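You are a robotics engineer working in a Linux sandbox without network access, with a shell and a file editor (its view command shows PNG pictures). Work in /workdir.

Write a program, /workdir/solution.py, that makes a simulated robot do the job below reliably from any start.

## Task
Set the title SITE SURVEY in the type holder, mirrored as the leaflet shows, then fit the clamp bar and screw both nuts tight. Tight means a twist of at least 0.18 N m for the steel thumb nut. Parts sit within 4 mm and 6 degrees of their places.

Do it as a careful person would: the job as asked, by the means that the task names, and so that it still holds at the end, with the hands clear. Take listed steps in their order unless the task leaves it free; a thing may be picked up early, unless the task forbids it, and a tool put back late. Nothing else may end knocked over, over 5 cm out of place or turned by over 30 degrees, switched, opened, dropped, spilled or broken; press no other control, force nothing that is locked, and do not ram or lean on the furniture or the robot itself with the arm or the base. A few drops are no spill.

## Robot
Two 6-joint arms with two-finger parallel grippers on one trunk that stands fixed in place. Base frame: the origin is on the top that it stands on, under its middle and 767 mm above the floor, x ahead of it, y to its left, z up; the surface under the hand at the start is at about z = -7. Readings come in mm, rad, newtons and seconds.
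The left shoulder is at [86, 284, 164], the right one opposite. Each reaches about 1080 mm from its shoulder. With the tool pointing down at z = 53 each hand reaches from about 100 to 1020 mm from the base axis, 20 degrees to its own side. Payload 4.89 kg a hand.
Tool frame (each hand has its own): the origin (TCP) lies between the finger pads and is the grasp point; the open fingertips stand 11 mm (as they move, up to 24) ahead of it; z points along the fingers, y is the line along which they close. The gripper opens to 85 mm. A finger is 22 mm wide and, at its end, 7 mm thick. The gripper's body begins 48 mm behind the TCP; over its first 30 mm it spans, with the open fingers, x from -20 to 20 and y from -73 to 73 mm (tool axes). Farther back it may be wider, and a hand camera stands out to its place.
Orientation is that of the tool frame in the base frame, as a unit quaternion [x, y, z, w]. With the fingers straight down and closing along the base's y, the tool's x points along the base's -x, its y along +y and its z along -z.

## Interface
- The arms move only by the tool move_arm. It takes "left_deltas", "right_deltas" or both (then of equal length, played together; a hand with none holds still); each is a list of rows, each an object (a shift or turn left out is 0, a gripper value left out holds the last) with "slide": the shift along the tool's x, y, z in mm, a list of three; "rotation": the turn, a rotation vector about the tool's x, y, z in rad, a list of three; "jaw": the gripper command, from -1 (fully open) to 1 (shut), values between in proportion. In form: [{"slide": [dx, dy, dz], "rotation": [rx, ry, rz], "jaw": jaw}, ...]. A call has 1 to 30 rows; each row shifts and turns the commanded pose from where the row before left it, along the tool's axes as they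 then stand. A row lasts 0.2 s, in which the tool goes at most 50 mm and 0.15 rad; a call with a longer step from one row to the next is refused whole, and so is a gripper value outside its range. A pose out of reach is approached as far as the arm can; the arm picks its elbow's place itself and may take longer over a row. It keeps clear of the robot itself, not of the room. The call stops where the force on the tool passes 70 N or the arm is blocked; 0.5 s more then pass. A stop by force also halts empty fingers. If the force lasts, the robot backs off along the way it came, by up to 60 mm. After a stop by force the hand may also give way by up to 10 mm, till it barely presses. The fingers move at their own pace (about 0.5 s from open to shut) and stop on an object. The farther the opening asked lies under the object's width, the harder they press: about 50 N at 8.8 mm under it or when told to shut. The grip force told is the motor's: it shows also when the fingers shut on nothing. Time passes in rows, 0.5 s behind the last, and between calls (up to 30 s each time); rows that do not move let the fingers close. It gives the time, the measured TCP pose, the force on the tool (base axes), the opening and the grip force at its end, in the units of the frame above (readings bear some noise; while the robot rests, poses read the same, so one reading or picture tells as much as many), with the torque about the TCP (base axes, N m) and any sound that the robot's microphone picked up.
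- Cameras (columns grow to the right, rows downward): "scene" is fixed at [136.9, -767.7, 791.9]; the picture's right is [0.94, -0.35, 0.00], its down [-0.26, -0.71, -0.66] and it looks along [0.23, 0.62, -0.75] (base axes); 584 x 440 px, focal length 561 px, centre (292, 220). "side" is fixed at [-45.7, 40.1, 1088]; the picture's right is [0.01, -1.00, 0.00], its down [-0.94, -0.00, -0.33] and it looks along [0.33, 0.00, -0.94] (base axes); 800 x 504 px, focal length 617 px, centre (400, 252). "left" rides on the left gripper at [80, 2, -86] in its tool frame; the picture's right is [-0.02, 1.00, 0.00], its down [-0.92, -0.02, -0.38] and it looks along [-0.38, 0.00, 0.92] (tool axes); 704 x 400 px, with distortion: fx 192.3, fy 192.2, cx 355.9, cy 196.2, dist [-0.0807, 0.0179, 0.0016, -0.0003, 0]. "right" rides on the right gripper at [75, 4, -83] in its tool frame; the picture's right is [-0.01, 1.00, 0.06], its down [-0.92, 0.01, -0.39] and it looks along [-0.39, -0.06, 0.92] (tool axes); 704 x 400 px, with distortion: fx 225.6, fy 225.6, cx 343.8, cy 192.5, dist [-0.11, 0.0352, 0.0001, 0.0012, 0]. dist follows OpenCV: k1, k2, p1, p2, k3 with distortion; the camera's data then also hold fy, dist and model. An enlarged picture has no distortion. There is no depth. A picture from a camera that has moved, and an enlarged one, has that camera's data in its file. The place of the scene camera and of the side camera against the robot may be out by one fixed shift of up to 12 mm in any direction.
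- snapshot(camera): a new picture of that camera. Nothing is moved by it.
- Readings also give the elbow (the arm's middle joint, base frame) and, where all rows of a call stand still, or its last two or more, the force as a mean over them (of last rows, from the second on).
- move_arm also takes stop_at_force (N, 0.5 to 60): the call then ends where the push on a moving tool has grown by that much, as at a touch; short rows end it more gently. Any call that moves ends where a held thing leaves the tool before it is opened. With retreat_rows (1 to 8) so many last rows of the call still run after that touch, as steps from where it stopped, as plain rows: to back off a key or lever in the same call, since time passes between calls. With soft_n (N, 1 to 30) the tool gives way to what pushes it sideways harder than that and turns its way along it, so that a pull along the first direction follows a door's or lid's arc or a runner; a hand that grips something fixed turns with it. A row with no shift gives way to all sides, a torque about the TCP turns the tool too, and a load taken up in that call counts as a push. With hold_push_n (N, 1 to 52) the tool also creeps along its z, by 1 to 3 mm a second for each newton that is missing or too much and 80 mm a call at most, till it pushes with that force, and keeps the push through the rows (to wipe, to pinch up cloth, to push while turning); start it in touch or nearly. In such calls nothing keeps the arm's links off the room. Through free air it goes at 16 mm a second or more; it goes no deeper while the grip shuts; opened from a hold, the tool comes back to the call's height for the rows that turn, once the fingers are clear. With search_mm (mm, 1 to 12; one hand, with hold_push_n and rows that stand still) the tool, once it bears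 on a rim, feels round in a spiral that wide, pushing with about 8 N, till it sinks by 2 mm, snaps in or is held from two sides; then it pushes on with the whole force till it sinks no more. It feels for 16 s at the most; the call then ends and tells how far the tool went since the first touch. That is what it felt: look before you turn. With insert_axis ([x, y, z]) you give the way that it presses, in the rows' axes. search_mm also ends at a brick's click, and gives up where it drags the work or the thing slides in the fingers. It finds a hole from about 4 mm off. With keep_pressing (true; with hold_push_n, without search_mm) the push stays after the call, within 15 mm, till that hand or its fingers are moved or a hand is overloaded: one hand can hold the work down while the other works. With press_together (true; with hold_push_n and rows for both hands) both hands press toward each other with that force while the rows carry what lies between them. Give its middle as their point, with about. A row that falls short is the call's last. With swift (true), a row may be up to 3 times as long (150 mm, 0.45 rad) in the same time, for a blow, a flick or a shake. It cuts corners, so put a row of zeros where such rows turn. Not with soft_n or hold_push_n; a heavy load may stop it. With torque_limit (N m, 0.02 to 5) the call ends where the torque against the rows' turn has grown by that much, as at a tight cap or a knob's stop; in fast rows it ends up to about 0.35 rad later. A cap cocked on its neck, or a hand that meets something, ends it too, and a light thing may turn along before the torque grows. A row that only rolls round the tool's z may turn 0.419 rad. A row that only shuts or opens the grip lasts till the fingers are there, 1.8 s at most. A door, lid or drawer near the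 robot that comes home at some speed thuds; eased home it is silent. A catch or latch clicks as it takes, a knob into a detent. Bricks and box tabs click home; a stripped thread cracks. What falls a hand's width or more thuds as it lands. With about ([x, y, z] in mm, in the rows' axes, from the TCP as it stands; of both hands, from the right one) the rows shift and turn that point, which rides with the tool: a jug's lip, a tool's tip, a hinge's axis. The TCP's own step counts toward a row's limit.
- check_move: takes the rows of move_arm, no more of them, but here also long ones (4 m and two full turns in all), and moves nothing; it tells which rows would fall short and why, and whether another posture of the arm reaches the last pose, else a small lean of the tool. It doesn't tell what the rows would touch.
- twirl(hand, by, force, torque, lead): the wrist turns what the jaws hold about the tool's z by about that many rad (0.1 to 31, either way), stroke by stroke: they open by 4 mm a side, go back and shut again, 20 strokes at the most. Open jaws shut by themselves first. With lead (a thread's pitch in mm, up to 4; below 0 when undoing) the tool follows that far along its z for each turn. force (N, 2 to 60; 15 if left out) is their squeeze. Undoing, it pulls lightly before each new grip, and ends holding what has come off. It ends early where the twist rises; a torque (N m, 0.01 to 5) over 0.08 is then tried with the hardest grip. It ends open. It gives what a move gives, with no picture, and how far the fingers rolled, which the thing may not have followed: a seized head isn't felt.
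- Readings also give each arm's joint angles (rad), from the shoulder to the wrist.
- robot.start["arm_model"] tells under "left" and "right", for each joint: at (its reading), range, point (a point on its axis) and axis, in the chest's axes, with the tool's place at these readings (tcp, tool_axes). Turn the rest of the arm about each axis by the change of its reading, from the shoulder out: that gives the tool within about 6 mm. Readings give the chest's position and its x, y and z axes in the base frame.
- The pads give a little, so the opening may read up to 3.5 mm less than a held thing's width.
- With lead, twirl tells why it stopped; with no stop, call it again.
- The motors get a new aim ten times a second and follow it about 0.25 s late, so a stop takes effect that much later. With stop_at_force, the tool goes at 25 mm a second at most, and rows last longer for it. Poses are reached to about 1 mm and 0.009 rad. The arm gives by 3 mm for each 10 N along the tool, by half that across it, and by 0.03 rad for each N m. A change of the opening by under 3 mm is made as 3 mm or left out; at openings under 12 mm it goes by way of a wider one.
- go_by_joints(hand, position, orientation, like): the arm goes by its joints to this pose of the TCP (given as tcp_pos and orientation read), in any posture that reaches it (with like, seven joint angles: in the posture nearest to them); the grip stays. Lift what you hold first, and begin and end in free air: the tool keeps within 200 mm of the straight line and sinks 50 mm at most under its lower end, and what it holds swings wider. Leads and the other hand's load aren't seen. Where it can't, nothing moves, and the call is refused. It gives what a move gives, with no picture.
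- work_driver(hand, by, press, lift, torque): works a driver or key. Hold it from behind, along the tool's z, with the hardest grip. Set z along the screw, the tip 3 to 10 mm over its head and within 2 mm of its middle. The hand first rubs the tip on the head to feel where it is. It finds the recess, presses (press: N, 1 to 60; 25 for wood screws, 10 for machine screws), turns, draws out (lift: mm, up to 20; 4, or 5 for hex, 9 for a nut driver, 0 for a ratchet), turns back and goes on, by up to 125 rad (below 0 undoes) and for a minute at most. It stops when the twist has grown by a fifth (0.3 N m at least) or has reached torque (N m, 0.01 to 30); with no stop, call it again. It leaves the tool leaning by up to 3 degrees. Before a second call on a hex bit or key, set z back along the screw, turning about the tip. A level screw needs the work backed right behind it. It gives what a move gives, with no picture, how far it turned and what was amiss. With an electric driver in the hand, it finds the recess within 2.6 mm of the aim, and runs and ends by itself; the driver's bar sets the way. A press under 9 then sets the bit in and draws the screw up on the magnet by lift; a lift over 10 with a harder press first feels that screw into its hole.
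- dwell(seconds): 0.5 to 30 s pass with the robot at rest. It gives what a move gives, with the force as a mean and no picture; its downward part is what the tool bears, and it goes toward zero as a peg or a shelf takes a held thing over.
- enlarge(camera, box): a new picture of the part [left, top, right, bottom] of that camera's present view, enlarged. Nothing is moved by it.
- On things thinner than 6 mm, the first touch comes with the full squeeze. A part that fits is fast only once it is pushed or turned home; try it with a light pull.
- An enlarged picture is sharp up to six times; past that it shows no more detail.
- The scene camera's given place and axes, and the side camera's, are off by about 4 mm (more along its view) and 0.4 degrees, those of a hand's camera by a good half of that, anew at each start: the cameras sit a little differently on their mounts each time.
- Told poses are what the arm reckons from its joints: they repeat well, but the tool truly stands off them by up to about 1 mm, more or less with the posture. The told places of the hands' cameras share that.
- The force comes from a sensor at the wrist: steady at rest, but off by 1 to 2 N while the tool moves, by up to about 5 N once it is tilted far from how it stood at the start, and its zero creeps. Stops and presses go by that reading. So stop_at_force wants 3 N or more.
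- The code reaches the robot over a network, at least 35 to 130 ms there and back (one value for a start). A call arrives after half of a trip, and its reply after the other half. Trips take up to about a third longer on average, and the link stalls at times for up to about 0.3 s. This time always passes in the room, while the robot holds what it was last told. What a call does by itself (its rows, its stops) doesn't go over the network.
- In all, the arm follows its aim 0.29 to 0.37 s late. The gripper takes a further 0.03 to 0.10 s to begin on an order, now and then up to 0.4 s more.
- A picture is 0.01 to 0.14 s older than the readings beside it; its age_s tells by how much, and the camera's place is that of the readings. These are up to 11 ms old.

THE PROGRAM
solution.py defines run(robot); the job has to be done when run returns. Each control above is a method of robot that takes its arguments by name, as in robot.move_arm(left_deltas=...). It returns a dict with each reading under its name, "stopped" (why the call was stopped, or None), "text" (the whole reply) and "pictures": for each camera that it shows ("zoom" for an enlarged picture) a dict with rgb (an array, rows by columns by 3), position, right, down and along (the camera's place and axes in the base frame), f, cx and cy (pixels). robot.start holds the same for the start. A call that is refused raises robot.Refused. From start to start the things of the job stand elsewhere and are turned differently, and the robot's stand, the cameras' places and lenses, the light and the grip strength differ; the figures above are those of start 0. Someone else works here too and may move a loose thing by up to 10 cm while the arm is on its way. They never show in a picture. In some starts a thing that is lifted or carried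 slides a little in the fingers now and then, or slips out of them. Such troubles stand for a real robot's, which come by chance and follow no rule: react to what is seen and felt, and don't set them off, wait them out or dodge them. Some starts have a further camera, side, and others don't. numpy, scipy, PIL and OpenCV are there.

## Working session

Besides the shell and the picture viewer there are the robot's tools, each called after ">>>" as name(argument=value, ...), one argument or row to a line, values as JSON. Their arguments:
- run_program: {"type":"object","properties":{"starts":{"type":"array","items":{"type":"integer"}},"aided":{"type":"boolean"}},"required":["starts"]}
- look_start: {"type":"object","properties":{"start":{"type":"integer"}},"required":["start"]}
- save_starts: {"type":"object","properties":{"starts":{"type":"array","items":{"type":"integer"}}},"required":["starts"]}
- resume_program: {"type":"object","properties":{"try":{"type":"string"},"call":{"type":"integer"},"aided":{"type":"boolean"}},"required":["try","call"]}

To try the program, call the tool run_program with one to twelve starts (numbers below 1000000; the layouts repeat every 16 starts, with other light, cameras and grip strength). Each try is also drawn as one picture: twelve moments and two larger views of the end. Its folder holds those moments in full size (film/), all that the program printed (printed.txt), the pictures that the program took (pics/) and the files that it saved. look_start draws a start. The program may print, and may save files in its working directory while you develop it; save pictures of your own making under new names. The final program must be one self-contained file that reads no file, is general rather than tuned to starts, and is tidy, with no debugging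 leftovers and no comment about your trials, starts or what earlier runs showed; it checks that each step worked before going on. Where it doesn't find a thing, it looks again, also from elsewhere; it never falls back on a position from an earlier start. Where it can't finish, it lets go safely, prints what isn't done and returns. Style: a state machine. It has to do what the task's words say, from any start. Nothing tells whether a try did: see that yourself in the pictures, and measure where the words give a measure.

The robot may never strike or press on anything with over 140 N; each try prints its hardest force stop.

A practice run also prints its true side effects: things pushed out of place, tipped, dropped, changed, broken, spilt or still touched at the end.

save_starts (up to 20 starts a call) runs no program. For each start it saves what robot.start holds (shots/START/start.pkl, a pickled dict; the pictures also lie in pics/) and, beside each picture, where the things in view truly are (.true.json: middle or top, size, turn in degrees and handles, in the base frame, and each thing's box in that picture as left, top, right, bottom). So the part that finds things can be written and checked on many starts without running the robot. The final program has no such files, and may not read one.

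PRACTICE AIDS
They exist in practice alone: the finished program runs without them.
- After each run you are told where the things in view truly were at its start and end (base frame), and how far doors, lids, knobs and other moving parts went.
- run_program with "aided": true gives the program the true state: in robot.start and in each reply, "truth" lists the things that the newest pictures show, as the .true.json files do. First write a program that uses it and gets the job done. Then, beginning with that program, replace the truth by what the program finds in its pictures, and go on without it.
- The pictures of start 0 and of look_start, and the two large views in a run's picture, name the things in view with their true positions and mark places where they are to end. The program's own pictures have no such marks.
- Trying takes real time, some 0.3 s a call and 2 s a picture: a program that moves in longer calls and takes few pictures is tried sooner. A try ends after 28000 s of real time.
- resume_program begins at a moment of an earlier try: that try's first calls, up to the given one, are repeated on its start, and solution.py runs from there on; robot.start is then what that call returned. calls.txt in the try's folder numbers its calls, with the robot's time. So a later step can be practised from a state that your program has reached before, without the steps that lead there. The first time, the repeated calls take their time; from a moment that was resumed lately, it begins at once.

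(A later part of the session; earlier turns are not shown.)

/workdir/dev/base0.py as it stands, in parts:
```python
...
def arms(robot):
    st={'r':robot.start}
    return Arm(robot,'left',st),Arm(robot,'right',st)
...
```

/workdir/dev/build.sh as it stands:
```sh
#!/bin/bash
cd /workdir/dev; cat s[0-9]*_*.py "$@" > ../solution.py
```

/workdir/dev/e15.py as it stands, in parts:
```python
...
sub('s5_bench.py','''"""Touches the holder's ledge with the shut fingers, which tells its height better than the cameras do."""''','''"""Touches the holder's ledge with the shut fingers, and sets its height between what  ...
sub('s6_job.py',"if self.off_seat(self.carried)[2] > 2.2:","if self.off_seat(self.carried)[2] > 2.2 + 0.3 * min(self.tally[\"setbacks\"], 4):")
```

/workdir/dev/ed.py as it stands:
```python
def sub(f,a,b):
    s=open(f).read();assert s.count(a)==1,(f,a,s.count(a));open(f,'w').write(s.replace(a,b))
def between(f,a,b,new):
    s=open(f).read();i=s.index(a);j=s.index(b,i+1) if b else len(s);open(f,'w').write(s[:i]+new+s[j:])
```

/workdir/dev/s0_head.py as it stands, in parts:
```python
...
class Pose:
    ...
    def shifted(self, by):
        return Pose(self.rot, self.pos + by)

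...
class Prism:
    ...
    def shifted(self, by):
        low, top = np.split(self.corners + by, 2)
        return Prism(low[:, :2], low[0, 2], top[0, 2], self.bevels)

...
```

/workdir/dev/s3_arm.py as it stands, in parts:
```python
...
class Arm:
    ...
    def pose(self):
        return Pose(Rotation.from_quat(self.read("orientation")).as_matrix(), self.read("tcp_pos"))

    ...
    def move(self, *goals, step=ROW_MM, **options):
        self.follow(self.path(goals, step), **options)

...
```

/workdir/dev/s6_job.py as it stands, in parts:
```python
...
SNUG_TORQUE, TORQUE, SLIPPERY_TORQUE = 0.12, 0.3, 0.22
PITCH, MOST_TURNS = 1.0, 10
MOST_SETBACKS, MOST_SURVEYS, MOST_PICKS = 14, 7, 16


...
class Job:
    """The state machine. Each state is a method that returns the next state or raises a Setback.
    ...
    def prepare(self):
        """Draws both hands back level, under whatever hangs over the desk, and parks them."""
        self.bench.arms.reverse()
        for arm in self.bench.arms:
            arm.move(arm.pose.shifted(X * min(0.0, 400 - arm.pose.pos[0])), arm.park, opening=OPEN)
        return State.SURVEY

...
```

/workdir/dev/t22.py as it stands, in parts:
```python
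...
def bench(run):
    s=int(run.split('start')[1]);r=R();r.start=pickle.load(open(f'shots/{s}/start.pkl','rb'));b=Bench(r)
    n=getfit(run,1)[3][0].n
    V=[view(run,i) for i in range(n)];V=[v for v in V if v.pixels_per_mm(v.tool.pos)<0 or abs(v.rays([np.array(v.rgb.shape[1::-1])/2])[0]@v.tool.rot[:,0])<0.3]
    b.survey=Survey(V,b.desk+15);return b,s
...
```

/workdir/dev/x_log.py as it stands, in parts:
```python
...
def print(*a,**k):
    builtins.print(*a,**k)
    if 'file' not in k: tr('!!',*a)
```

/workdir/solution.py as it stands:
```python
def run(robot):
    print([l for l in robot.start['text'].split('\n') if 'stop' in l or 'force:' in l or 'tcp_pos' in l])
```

View /workdir/pics/a.png

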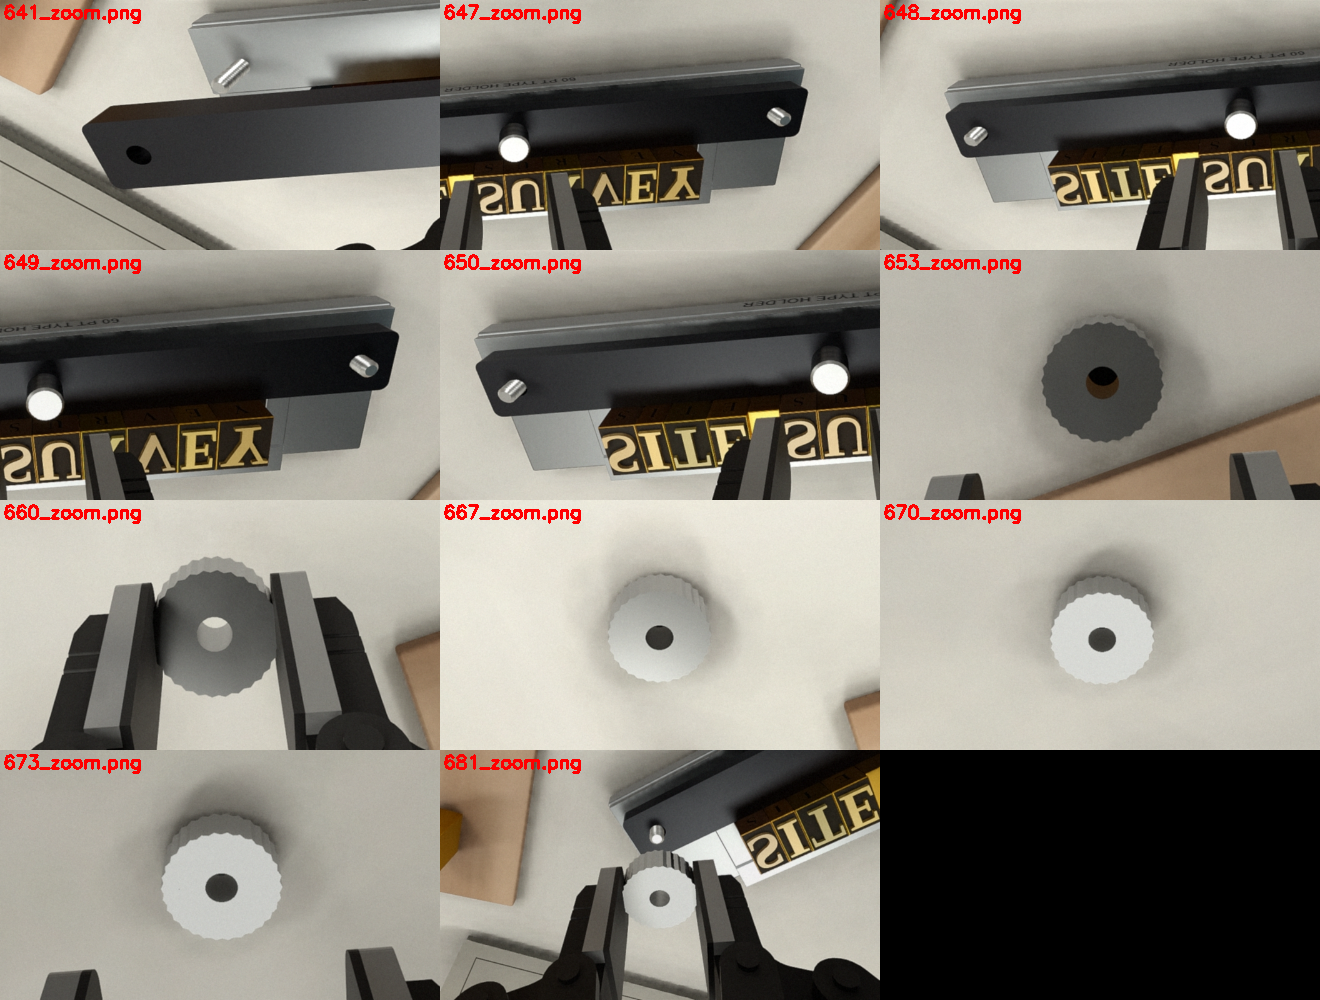

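```bash
cd /workdir; grep -ho "the hardest at [0-9]* N" runs/*/trace.txt runs/*/printed.txt | sort | uniq -c; grep -h "limit at" runs/*/printed.txt | cut -c1-200 | head; grep -c "stops so far" runs/*/trace.txt | grep -v ":0"; cat runs/03[23]*/printed.txt | head -30 | cut -c1-250
```

```text
    141 the hardest at 70 N
runs/030_start1042/trace.txt:140
[472.0, -95.0, 30.0] 0 H [366.0, -102.0] 176.0  [-0.8, 0.0, -0.4] [0. 0. 0.] 76.5
0  the force on the tool changed by as much as  [0.7, 0.1, -3.3] [ 0.1 -0.3 -3.8] 76.8 pull -0.9 [473.0, -95.0, 30.0] 0 H [365.0, -102.0] 176.0
1  the force on the tool changed by as much as  [1.1, 2.5, -3.9] [-0.5  0.4 -3.8] 76.9 pull -0.4 [472.0, -95.0, 30.0] 0 H [365.0, -102.0] 176.0
2  the force on the tool changed by as much as  [0.7, -2.3, -0.9] [ 0.2 -1.2 -1.9] 76.8 pull -0.9 [472.0, -96.0, 32.0] 0 H [365.0, -103.0] 176.0
3  the force on the tool changed by as much as  [0.4, 0.6, -3.6] [ 0.   0.3 -4. ] 77.3 pull -0.5 [472.0, -95.0, 31.0] 0 H [365.0, -102.0] 176.0
4  the force on the tool changed by as much as  [-2.8, 1.0, -1.5] [-1.7 -0.3 -3.6] 76.8 pull -0.9 [472.0, -96.0, 31.0] 1 H [363.0, -102.0] 176.0
5  the force on the tool changed by as much as  [-0.3, 0.3, 0.0] [ 0.6  0.4 -3.5] 26.4 pull -0.8 [473.0, -95.0, 30.0] 1 H [363.0, -102.0] 176.0
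6  the force on the tool changed by as much as  [-1.8, -0.3, -0.1] [-0.8 -0.8 -3.7] 26.4 pull -0.7 [473.0, -96.0, 30.0] 0 H [364.0, -102.0] 176.0
7  the force on the tool changed by as much as  [0.6, 0.1, -3.1] [-0.8 -0.5 -3.8] 26.0 pull -1.3 [471.0, -96.0, 30.0] 0 H [364.0, -102.0] 176.0
8  the force on the tool changed by as much as  [-1.1, -1.0, 0.4] [-0.3 -0.7 -3.8] 26.9 pull -0.9 [472.0, -96.0, 31.0] 0 H [365.0, -102.0] 176.0
9  the force on the tool changed by as much as  [-0.6, 0.0, -2.8] [-0.2 -0.3 -4. ] 26.7 pull -0.6 [472.0, -95.0, 30.0] 0 H [365.0, -101.0] 176.0
10.2 4/8 4/8 4/9 4/7 4/9 4/9 4/9 4/8 4/9 4/8 4/8 4/8 4/7 4/7 4/4 4/6 4/7 4/4 4/5 4/8 4/7 4/8 4/6 4/7 4/6 4/6 4/7 4/8 4/8 4/8 4/4 4/4 4/5 4/8 4/8 4/8 4/7 4/7 4/7 4/8
19.5 4/8 4/8 4/8 4/8 4/8 4/8 4/7 4/8 4/8 4/8 4/7 4/8 4/5 4/4 4/7 4/8 4/8 4/7 4/7 4/7 4/8 4/7 4/8 4/4 4/4 4/8 4/7 4/9 4/8 4/4 4/4 4/8 4/5 4/7 4/8 4/8 4/4 4/4 4/6 4/8
[473.9 -69.2  53.5]
```

>>> resume_program(
  try="040_start1105",
  call=709,
)

```text
start 1105: the program ran to its end; ended at 913 s after 0 calls; force stops 1, the hardest at 70 N; side effects: th nut2 is still touched; picture: runs/047_start1105/film.png
truly, at the start (base frame, mm): type holder middle [393.0, 100.0, 9.0], turned 155.0 degrees; brass letter s middle [388.0, 240.0, 13.0], turned 105.0 degrees; brass letter i middle [454.0, -171.0, 13.0], turned 146.0 degrees; brass letter t middle [527.0, 279.0, 6.0], turned -43.0 degrees; brass letter e middle [477.0, 250.0, 13.0], turned -170.0 degrees; brass space middle [397.0, -217.0, 11.0], turned 166.0 degrees; brass letter s middle [495.0, 370.0, 13.0], turned 164.0 degrees; brass letter u middle [236.0, 359.0, 6.0], turned 81.0 degrees; brass letter r middle [240.0, -344.0, 13.0], turned 180.0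 degrees; brass letter v middle [321.0, 436.0, 13.0], turned -47.0 degrees; brass letter e middle [427.0, -255.0, 13.0], turned -33.0 degrees; brass letter y middle [273.0, 277.0, 13.0], turned 53.0 degrees; clamp bar middle [295.0, -305.0, 18.0], turned 174.0 degrees; steel thumb nut middle [227.0, -252.0, 6.0], turned 20.0 degrees; steel thumb nut middle [415.0, -151.0, 6.0], turned 164.0 degrees; type leaflet middle [684.0, 60.0, 118.0], turned -103.0 degrees
truly, at the end (base frame, mm): type holder middle [393.0, 100.0, 9.0], turned 155.0 degrees; brass letter s middle [378.0, 97.0, 18.0], turned 155.0 degrees; brass letter i middle [327.0, 120.0, 18.0], turned 155.0 degrees; brass letter t middle [339.0, 115.0, 18.0], turned 155.0 degrees; brass letter e middle [354.0, 108.0, 18.0], turned 155.0 degrees; brass space middle [366.0, 102.0, 17.0], turned -25.0 degrees; brass letter s middle [316.0, 126.0, 18.0], turned 155.0 degrees; brass letter u middle [393.0, 90.0, 18.0], turned 155.0 degrees; brass letter r middle [409.0, 83.0, 18.0], turned 155.0 degrees; brass letter v middle [426.0, 75.0, 18.0], turned 155.0 degrees; brass letter e middle [441.0, 68.0, 18.0], turned 155.0 degrees; brass letter y middle [458.0, 61.0, 18.0], turned 155.0 degrees; clamp bar middle [399.0, 114.0, 19.0], turned 155.0 degrees; steel thumb nut middle [227.0, -252.0, 6.0], turned 20.0 degrees; steel thumb nut middle [289.0, 165.0, 32.0], turned -146.0 degrees; brass letter o middle [447.0, 232.0, 11.0], turned -98.0 degrees
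truly, parts that move: old report foot prong turns from 0 (shut) to 90 (open) degrees: 90 at the start, 90 to 90 on the way, 90 at the end
['left_tcp_pos: [333.2, 451.0, 301.1]', 'left_force: [0.3, -1.0, -0.1]', 'left_grasp_force: 0.1', 'right_tcp_pos: [289.7, 164.8, 55.0]', 'right_force: [0.5, -1.3, -1.0]', 'right_grasp_force: 32.4', 'stops so far: 1, the hardest at 70 N']
```

```bash
cd /workdir; awk '$1>=195 && $1<=709 {d=$2-p; if ($4=="move_arm") printf "%s:%.1f ", $1,d; else if ($4=="enlarge") printf "E "; else printf "| "} {p=$2}' runs/040_start1105/calls.txt
```

```text
195:6.7 E | 198:3.0 E | 201:1.5 E | 204:2.9 E | 207:2.6 E 209:2.5 210:2.3 211:1.4 | 213:4.6 E 215:1.0 216:1.8 217:1.1 218:1.4 219:1.6 | 221:2.3 E 223:1.1 E | 226:1.3 E 228:2.0 229:4.0 230:1.3 231:1.6 | 233:1.2 E | 236:3.0 E | 239:3.3 E 241:1.0 242:1.9 243:1.4 244:1.6 | 246:1.4 E 248:1.2 E 250:2.0 251:2.3 252:2.0 253:1.4 254:1.3 E E | 258:2.5 E 260:1.0 261:2.0 262:1.3 263:1.6 | 265:2.1 E 267:1.2 E 269:2.0 270:2.4 271:1.6 272:0.9 273:1.0 274:1.8 275:1.5 E E | 279:5.0 E 281:1.0 282:1.7 283:1.6 284:1.4 | 286:4.9 E 288:1.2 E 290:2.1 291:2.3 292:1.4 293:1.0 294:1.8 295:1.5 E E | 299:1.8 E 301:1.0 302:1.8 303:1.4 304:1.6 | 306:1.8 E 308:1.3 E 310:2.1 311:2.3 312:1.6 313:0.9 314:1.8 315:1.6 E E | 319:2.6 | 321:2.3 E 323:1.0 324:1.9 325:1.4 326:1.6 | 328:5.4 E 330:1.3 E 332:2.0 333:2.4 334:1.3 335:1.4 336:1.5 E E | 340:5.8 | 342:2.9 E 344:1.2 345:1.8 346:1.1 347:1.3 348:1.2 349:1.3 350:1.6 | 352:2.2 E 354:1.4 E 356:2.0 357:2.4 358:1.5 359:1.0 360:1.8 361:1.5 E E | 365:6.2 E 367:1.0 368:1.8 369:1.4 370:1.3 | 372:3.3 E 374:2.0 375:4.1 376:1.3 377:1.6 | 379:1.3 E | 382:6.8 383:1.4 E | 386:1.2 E 388:1.1 389:1.7 390:1.4 391:1.4 | 393:4.7 E 395:1.4 E 397:2.1 398:2.3 399:1.6 400:0.9 401:1.0 402:1.8 403:1.5 E E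 | 407:2.8 | 409:3.7 E 411:1.0 412:2.0 413:1.3 414:1.6 | 416:2.0 E 418:2.0 419:4.0 420:1.4 421:1.6 | 423:1.5 E | 426:5.9 E | 429:6.8 430:2.1 E 432:1.0 433:2.0 434:1.4 435:1.4 | 437:3.8 E 439:1.3 E 441:2.8 442:2.4 443:1.4 444:0.9 445:1.2 446:1.8 447:1.5 E E | 451:3.3 | 453:4.2 E 455:1.0 456:2.0 457:1.1 458:1.2 459:1.6 460:1.6 | 462:1.5 463:1.4 | 465:1.1 E | 468:3.0 E | 471:2.0 E | 474:3.0 E | 477:1.8 E | 480:3.0 E | 483:4.5 E E | 487:1.3 E E | 491:1.2 E E | 495:1.2 E E | 499:1.3 E E | 503:1.2 E E | 507:1.2 E E | 511:4.2 | 513:3.1 E E | 517:1.4 E E | 521:1.2 E E | 525:1.1 E E | 529:1.1 E E | 533:1.4 E E | 537:1.2 E E | 541:1.7 E | 544:2.9 E | 547:6.6 | 549:2.6 E | 552:3.0 E | 555:6.8 E | 558:6.8 559:2.1 E | 562:1.5 E | 565:6.8 566:1.4 E | 569:3.7 E | 572:2.4 E | 575:1.4 E | 578:2.9 E | 581:1.5 E 583:1.0 584:2.0 585:1.3 586:1.4 | 588:5.2 E 590:1.4 E 592:2.0 593:2.4 594:2.1 595:0.9 596:1.0 597:1.8 598:1.5 E E | 602:2.9 | 604:4.8 E 606:1.0 607:2.0 608:1.2 609:1.3 610:1.4 | 612:5.4 E 614:1.5 E 616:2.0 617:2.4 618:1.5 619:1.4 620:1.6 E E | 624:3.5 | 626:4.1 E 628:1.0 629:1.7 630:1.4 631:1.5 | 633:2.2 E 635:2.0 636:3.9 637:1.4 638:1.4 | 640:1.2 E | 643:2.9 E | 646:2.8 E 648:1.2 649:1.7 650:1.6 651:1.4 | 653:3.4 E 655:1.5 E 657:2.0 658:2.4 659:1.1 660:1.2 661:1.2 662:1.8 663:1.5 E E | 667:3.0 | 669:3.1 E E 672:1.1 673:1.9 674:1.4 675:1.4 | 677:2.9 E E 680:3.6 681:1.1 682:1.2 683:1.2 684:1.1 685:1.2 686:1.2 687:1.1 688:1.2 689:1.1 690:1.2 691:1.1 692:4.0 693:1.4 694:1.4 E E E E | 700:1.9 E 702:1.0 703:1.8 704:1.5 705:1.6 | 707:3.2 E 709:3.3 
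```

>>> resume_program(
  try="040_start1105",
  call=635,
)

```text
start 1105: the program ran to its end; ended at 816 s after 0 calls; force stops 1, the hardest at 70 N; side effects: th sort11 is still touched; picture: runs/048_start1105/film.png
truly, at the start (base frame, mm): type holder middle [393.0, 100.0, 9.0], turned 155.0 degrees; brass letter s middle [388.0, 240.0, 13.0], turned 105.0 degrees; brass letter i middle [454.0, -171.0, 13.0], turned 146.0 degrees; brass letter t middle [527.0, 279.0, 6.0], turned -43.0 degrees; brass letter e middle [477.0, 250.0, 13.0], turned -170.0 degrees; brass space middle [397.0, -217.0, 11.0], turned 166.0 degrees; brass letter s middle [495.0, 370.0, 13.0], turned 164.0 degrees; brass letter u middle [236.0, 359.0, 6.0], turned 81.0 degrees; brass letter r middle [240.0, -344.0, 13.0], turned 180.0 degrees; brass letter v middle [321.0, 436.0, 13.0], turned -47.0 degrees; brass letter e middle [427.0, -255.0, 13.0], turned -33.0 degrees; brass letter y middle [273.0, 277.0, 13.0], turned 53.0 degrees; clamp bar middle [295.0, -305.0, 18.0], turned 174.0 degrees; steel thumb nut middle [227.0, -252.0, 6.0], turned 20.0 degrees; steel thumb nut middle [415.0, -151.0, 6.0], turned 164.0 degrees; type leaflet middle [684.0, 60.0, 118.0], turned -103.0 degrees
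truly, at the end (base frame, mm): type holder middle [393.0, 100.0, 9.0], turned 155.0 degrees; brass letter s middle [378.0, 97.0, 18.0], turned 155.0 degrees; brass letter i middle [327.0, 120.0, 18.0], turned 155.0 degrees; brass letter t middle [339.0, 115.0, 18.0], turned 155.0 degrees; brass letter e middle [354.0, 108.0, 18.0], turned 155.0 degrees; brass space middle [366.0, 102.0, 17.0], turned -25.0 degrees; brass letter s middle [316.0, 126.0, 18.0], turned 155.0 degrees; brass letter u middle [393.0, 90.0, 18.0], turned 155.0 degrees; brass letter r middle [409.0, 83.0, 18.0], turned 155.0 degrees; brass letter v middle [426.0, 75.0, 18.0], turned 155.0 degrees; brass letter e middle [441.0, 69.0, 18.0], turned 155.0 degrees; brass letter y middle [221.0, 21.0, 23.0], turned 60.0 degrees; clamp bar middle [295.0, -305.0, 18.0], turned 174.0 degrees; steel thumb nut middle [227.0, -252.0, 6.0], turned 20.0 degrees; steel thumb nut middle [415.0, -151.0, 6.0], turned 164.0 degrees; clamp board middle [294.0, -236.0, 1.0], turned -105.0 degrees
truly, parts that move: old report foot prong turns from 0 (shut) to 90 (open) degrees: 90 at the start, 90 to 90 on the way, 90 at the end
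['left_tcp_pos: [221.2, 21.9, 44.8]', 'left_force: [0.6, -0.4, -1.3]', 'left_grasp_force: 32.4', 'right_tcp_pos: [330.0, -449.9, 299.5]', 'right_force: [0.2, -0.7, -0.9]', 'right_grasp_force: 0.1', 'stops so far: 1, the hardest at 70 N']
```

>>> resume_program(
  try="040_start1105",
  call=334,
)

```text
start 1105: the program ran to its end; ended at 425 s after 0 calls; force stops 1, the hardest at 70 N; side effects: th sort5 is still touched; picture: runs/049_start1105/film.png
truly, at the start (base frame, mm): type holder middle [393.0, 100.0, 9.0], turned 155.0 degrees; brass letter s middle [388.0, 240.0, 13.0], turned 105.0 degrees; brass letter i middle [454.0, -171.0, 13.0], turned 146.0 degrees; brass letter t middle [527.0, 279.0, 6.0], turned -43.0 degrees; brass letter e middle [477.0, 250.0, 13.0], turned -170.0 degrees; brass space middle [397.0, -217.0, 11.0], turned 166.0 degrees; brass letter s middle [495.0, 370.0, 13.0], turned 164.0 degrees; brass letter u middle [236.0, 359.0, 6.0], turned 81.0 degrees; brass letter r middle [240.0, -344.0, 13.0], turned 180.0 degrees; brass letter v middle [321.0, 436.0, 13.0], turned -47.0 degrees; brass letter e middle [427.0, -255.0, 13.0], turned -33.0 degrees; brass letter y middle [273.0, 277.0, 13.0], turned 53.0 degrees; clamp bar middle [295.0, -305.0, 18.0], turned 174.0 degrees; steel thumb nut middle [227.0, -252.0, 6.0], turned 20.0 degrees; steel thumb nut middle [415.0, -151.0, 6.0], turned 164.0 degrees; type leaflet middle [684.0, 60.0, 118.0], turned -103.0 degrees
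truly, at the end (base frame, mm): type holder middle [393.0, 100.0, 9.0], turned 156.0 degrees; brass letter s middle [388.0, 240.0, 13.0], turned 105.0 degrees; brass letter i middle [327.0, 120.0, 18.0], turned 156.0 degrees; brass letter t middle [339.0, 115.0, 18.0], turned 155.0 degrees; brass letter e middle [354.0, 108.0, 18.0], turned 155.0 degrees; brass space middle [366.0, 102.0, 17.0], turned -25.0 degrees; brass letter s middle [316.0, 126.0, 18.0], turned 156.0 degrees; brass letter u middle [236.0, 359.0, 6.0], turned 81.0 degrees; brass letter r middle [240.0, -344.0, 13.0], turned 180.0 degrees; brass letter v middle [321.0, 436.0, 13.0], turned -47.0 degrees; brass letter e middle [427.0, -255.0, 13.0], turned -33.0 degrees; brass letter y middle [273.0, 277.0, 13.0], turned 53.0 degrees; clamp bar middle [295.0, -305.0, 18.0], turned 174.0 degrees; steel thumb nut middle [227.0, -252.0, 6.0], turned 20.0 degrees; steel thumb nut middle [415.0, -151.0, 6.0], turned 164.0 degrees; brass letter o middle [447.0, 232.0, 11.0], turned -98.0 degrees
['left_tcp_pos: [330.2, 449.2, 300.5]', 'left_force: [0.2, -0.6, 0.4]', 'left_grasp_force: 0.1', 'right_tcp_pos: [372.5, 99.2, 44.8]', 'right_force: [1.5, -1.0, -0.6]', 'right_grasp_force: 32.4', 'stops so far: 1, the hardest at 70 N']
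```

>>> resume_program(
  try="040_start1105",
  call=229,
)

```text
start 1105: the program ran to its end; ended at 294 s after 0 calls; force stops 1, the hardest at 70 N; side effects: th sort6 is still touched; picture: runs/050_start1105/film.png
truly, at the start (base frame, mm): type holder middle [393.0, 100.0, 9.0], turned 155.0 degrees; brass letter s middle [388.0, 240.0, 13.0], turned 105.0 degrees; brass letter i middle [454.0, -171.0, 13.0], turned 146.0 degrees; brass letter t middle [527.0, 279.0, 6.0], turned -43.0 degrees; brass letter e middle [477.0, 250.0, 13.0], turned -170.0 degrees; brass space middle [397.0, -217.0, 11.0], turned 166.0 degrees; brass letter s middle [495.0, 370.0, 13.0], turned 164.0 degrees; brass letter u middle [236.0, 359.0, 6.0], turned 81.0 degrees; brass letter r middle [240.0, -344.0, 13.0], turned 180.0 degrees; brass letter v middle [321.0, 436.0, 13.0], turned -47.0 degrees; brass letter e middle [427.0, -255.0, 13.0], turned -33.0 degrees; brass letter y middle [273.0, 277.0, 13.0], turned 53.0 degrees; clamp bar middle [295.0, -305.0, 18.0], turned 174.0 degrees; steel thumb nut middle [227.0, -252.0, 6.0], turned 20.0 degrees; steel thumb nut middle [415.0, -151.0, 6.0], turned 164.0 degrees; type leaflet middle [684.0, 60.0, 118.0], turned -103.0 degrees
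truly, at the end (base frame, mm): type holder middle [393.0, 100.0, 9.0], turned 155.0 degrees; brass letter s middle [388.0, 240.0, 13.0], turned 105.0 degrees; brass letter i middle [454.0, -171.0, 13.0], turned 146.0 degrees; brass letter t middle [527.0, 279.0, 6.0], turned -43.0 degrees; brass letter e middle [477.0, 250.0, 13.0], turned -170.0 degrees; brass space middle [397.0, -217.0, 11.0], turned 166.0 degrees; brass letter s middle [280.0, 0.0, 7.0], turned 150.0 degrees; brass letter u middle [236.0, 359.0, 6.0], turned 81.0 degrees; brass letter r middle [240.0, -344.0, 13.0], turned 180.0 degrees; brass letter v middle [321.0, 436.0, 13.0], turned -47.0 degrees; brass letter e middle [427.0, -255.0, 13.0], turned -33.0 degrees; brass letter y middle [273.0, 277.0, 13.0], turned 53.0 degrees; clamp bar middle [295.0, -305.0, 18.0], turned 174.0 degrees; steel thumb nut middle [227.0, -252.0, 6.0], turned 20.0 degrees; steel thumb nut middle [415.0, -151.0, 6.0], turned 164.0 degrees; brass letter l middle [420.0, -182.0, 11.0], turned -108.0 degrees
['left_tcp_pos: [285.5, -3.0, 35.4]', 'left_force: [0.0, -0.2, 1.9]', 'left_grasp_force: 32.4', 'right_tcp_pos: [330.2, -450.4, 299.6]', 'right_force: [0.1, -0.8, -0.2]', 'right_grasp_force: 0.1', 'stops so far: 1, the hardest at 70 N', "stopped in row 17 (left hand): the force on the tool changed by as much as was asked; the commanded pose now lies on the row's line, as far along as the tool got"]
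```

>>> resume_program(
  try="040_start1105",
  call=210,
)

```text
start 1105: the program ran to its end; ended at 269 s after 0 calls; force stops 1, the hardest at 70 N; side effects: th holder is still touched; picture: runs/051_start1105/film.png
truly, at the start (base frame, mm): type holder middle [393.0, 100.0, 9.0], turned 155.0 degrees; brass letter s middle [388.0, 240.0, 13.0], turned 105.0 degrees; brass letter i middle [454.0, -171.0, 13.0], turned 146.0 degrees; brass letter t middle [527.0, 279.0, 6.0], turned -43.0 degrees; brass letter e middle [477.0, 250.0, 13.0], turned -170.0 degrees; brass space middle [397.0, -217.0, 11.0], turned 166.0 degrees; brass letter s middle [495.0, 370.0, 13.0], turned 164.0 degrees; brass letter u middle [236.0, 359.0, 6.0], turned 81.0 degrees; brass letter r middle [240.0, -344.0, 13.0], turned 180.0 degrees; brass letter v middle [321.0, 436.0, 13.0], turned -47.0 degrees; brass letter e middle [427.0, -255.0, 13.0], turned -33.0 degrees; brass letter y middle [273.0, 277.0, 13.0], turned 53.0 degrees; clamp bar middle [295.0, -305.0, 18.0], turned 174.0 degrees; steel thumb nut middle [227.0, -252.0, 6.0], turned 20.0 degrees; steel thumb nut middle [415.0, -151.0, 6.0], turned 164.0 degrees; type leaflet middle [684.0, 60.0, 118.0], turned -103.0 degrees
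truly, at the end (base frame, mm): type holder middle [393.0, 100.0, 9.0], turned 155.0 degrees; brass letter s middle [388.0, 240.0, 13.0], turned 105.0 degrees; brass letter i middle [454.0, -171.0, 13.0], turned 146.0 degrees; brass letter t middle [527.0, 279.0, 6.0], turned -43.0 degrees; brass letter e middle [477.0, 250.0, 13.0], turned -170.0 degrees; brass space middle [397.0, -217.0, 11.0], turned 166.0 degrees; brass letter s middle [495.0, 370.0, 13.0], turned 164.0 degrees; brass letter u middle [236.0, 359.0, 6.0], turned 81.0 degrees; brass letter r middle [240.0, -344.0, 13.0], turned 180.0 degrees; brass letter v middle [321.0, 436.0, 13.0], turned -47.0 degrees; brass letter e middle [427.0, -255.0, 13.0], turned -33.0 degrees; brass letter y middle [273.0, 277.0, 13.0], turned 53.0 degrees; clamp bar middle [295.0, -305.0, 18.0], turned 174.0 degrees; steel thumb nut middle [227.0, -252.0, 6.0], turned 20.0 degrees; steel thumb nut middle [415.0, -151.0, 6.0], turned 164.0 degrees; brass letter o middle [447.0, 232.0, 11.0], turned -98.0 degrees
['left_tcp_pos: [350.7, 136.8, 33.1]', 'left_force: [0.6, -0.7, 1.4]', 'left_grasp_force: 24.5', 'right_tcp_pos: [330.2, -450.4, 299.6]', 'right_force: [0.2, -0.8, -0.1]', 'right_grasp_force: 0.1', 'stops so far: 1, the hardest at 70 N', 'stopped in row 9 (left hand): the force on the tool passed its limit at 70 N (the readings are from after the stop); the commanded pose is now the measured one']
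```

```bash
cd /workdir/dev; cat > e16.py <<'E'
from ed import sub
sub('s6_job.py','''        """Draws both hands back level, under whatever hangs over the desk, and parks them."""
        self.bench.arms.reverse()
        for arm in self.bench.arms:
''','''        """Draws both hands back, above the leaflet but under whatever hangs over the desk, and parks them."""
        self.bench.arms.reverse()
        for arm in self.bench.arms:
            try:
                arm.move(arm.pose.shifted(Z * max(0.0, ABOVE_LEAFLET - arm.pose.pos[2])), step=3, stop_at_force=6)
            except Contact:
                arm.move(arm.pose.shifted(-5 * Z))
''')
sub('s6_job.py','''PITCH, MOST_TURNS = 1.0, 10
''','''PITCH, MOST_TURNS = 1.0, 10
ABOVE_LEAFLET = 315.0
''')
E
python3 e16.py; cat > x7.py <<'E'


def run(robot):
    job=Job(robot)
    call=Arm.call
    def c(self,control,**k):
        r=call(self,control,**k);print(self.name[0],self.pose.pos.round().tolist(),r.get('stopped') or '',end='; ');return r
    Arm.call=c
    job.prepare()
E
./build.sh x7.py
```

```text
(no output)
```

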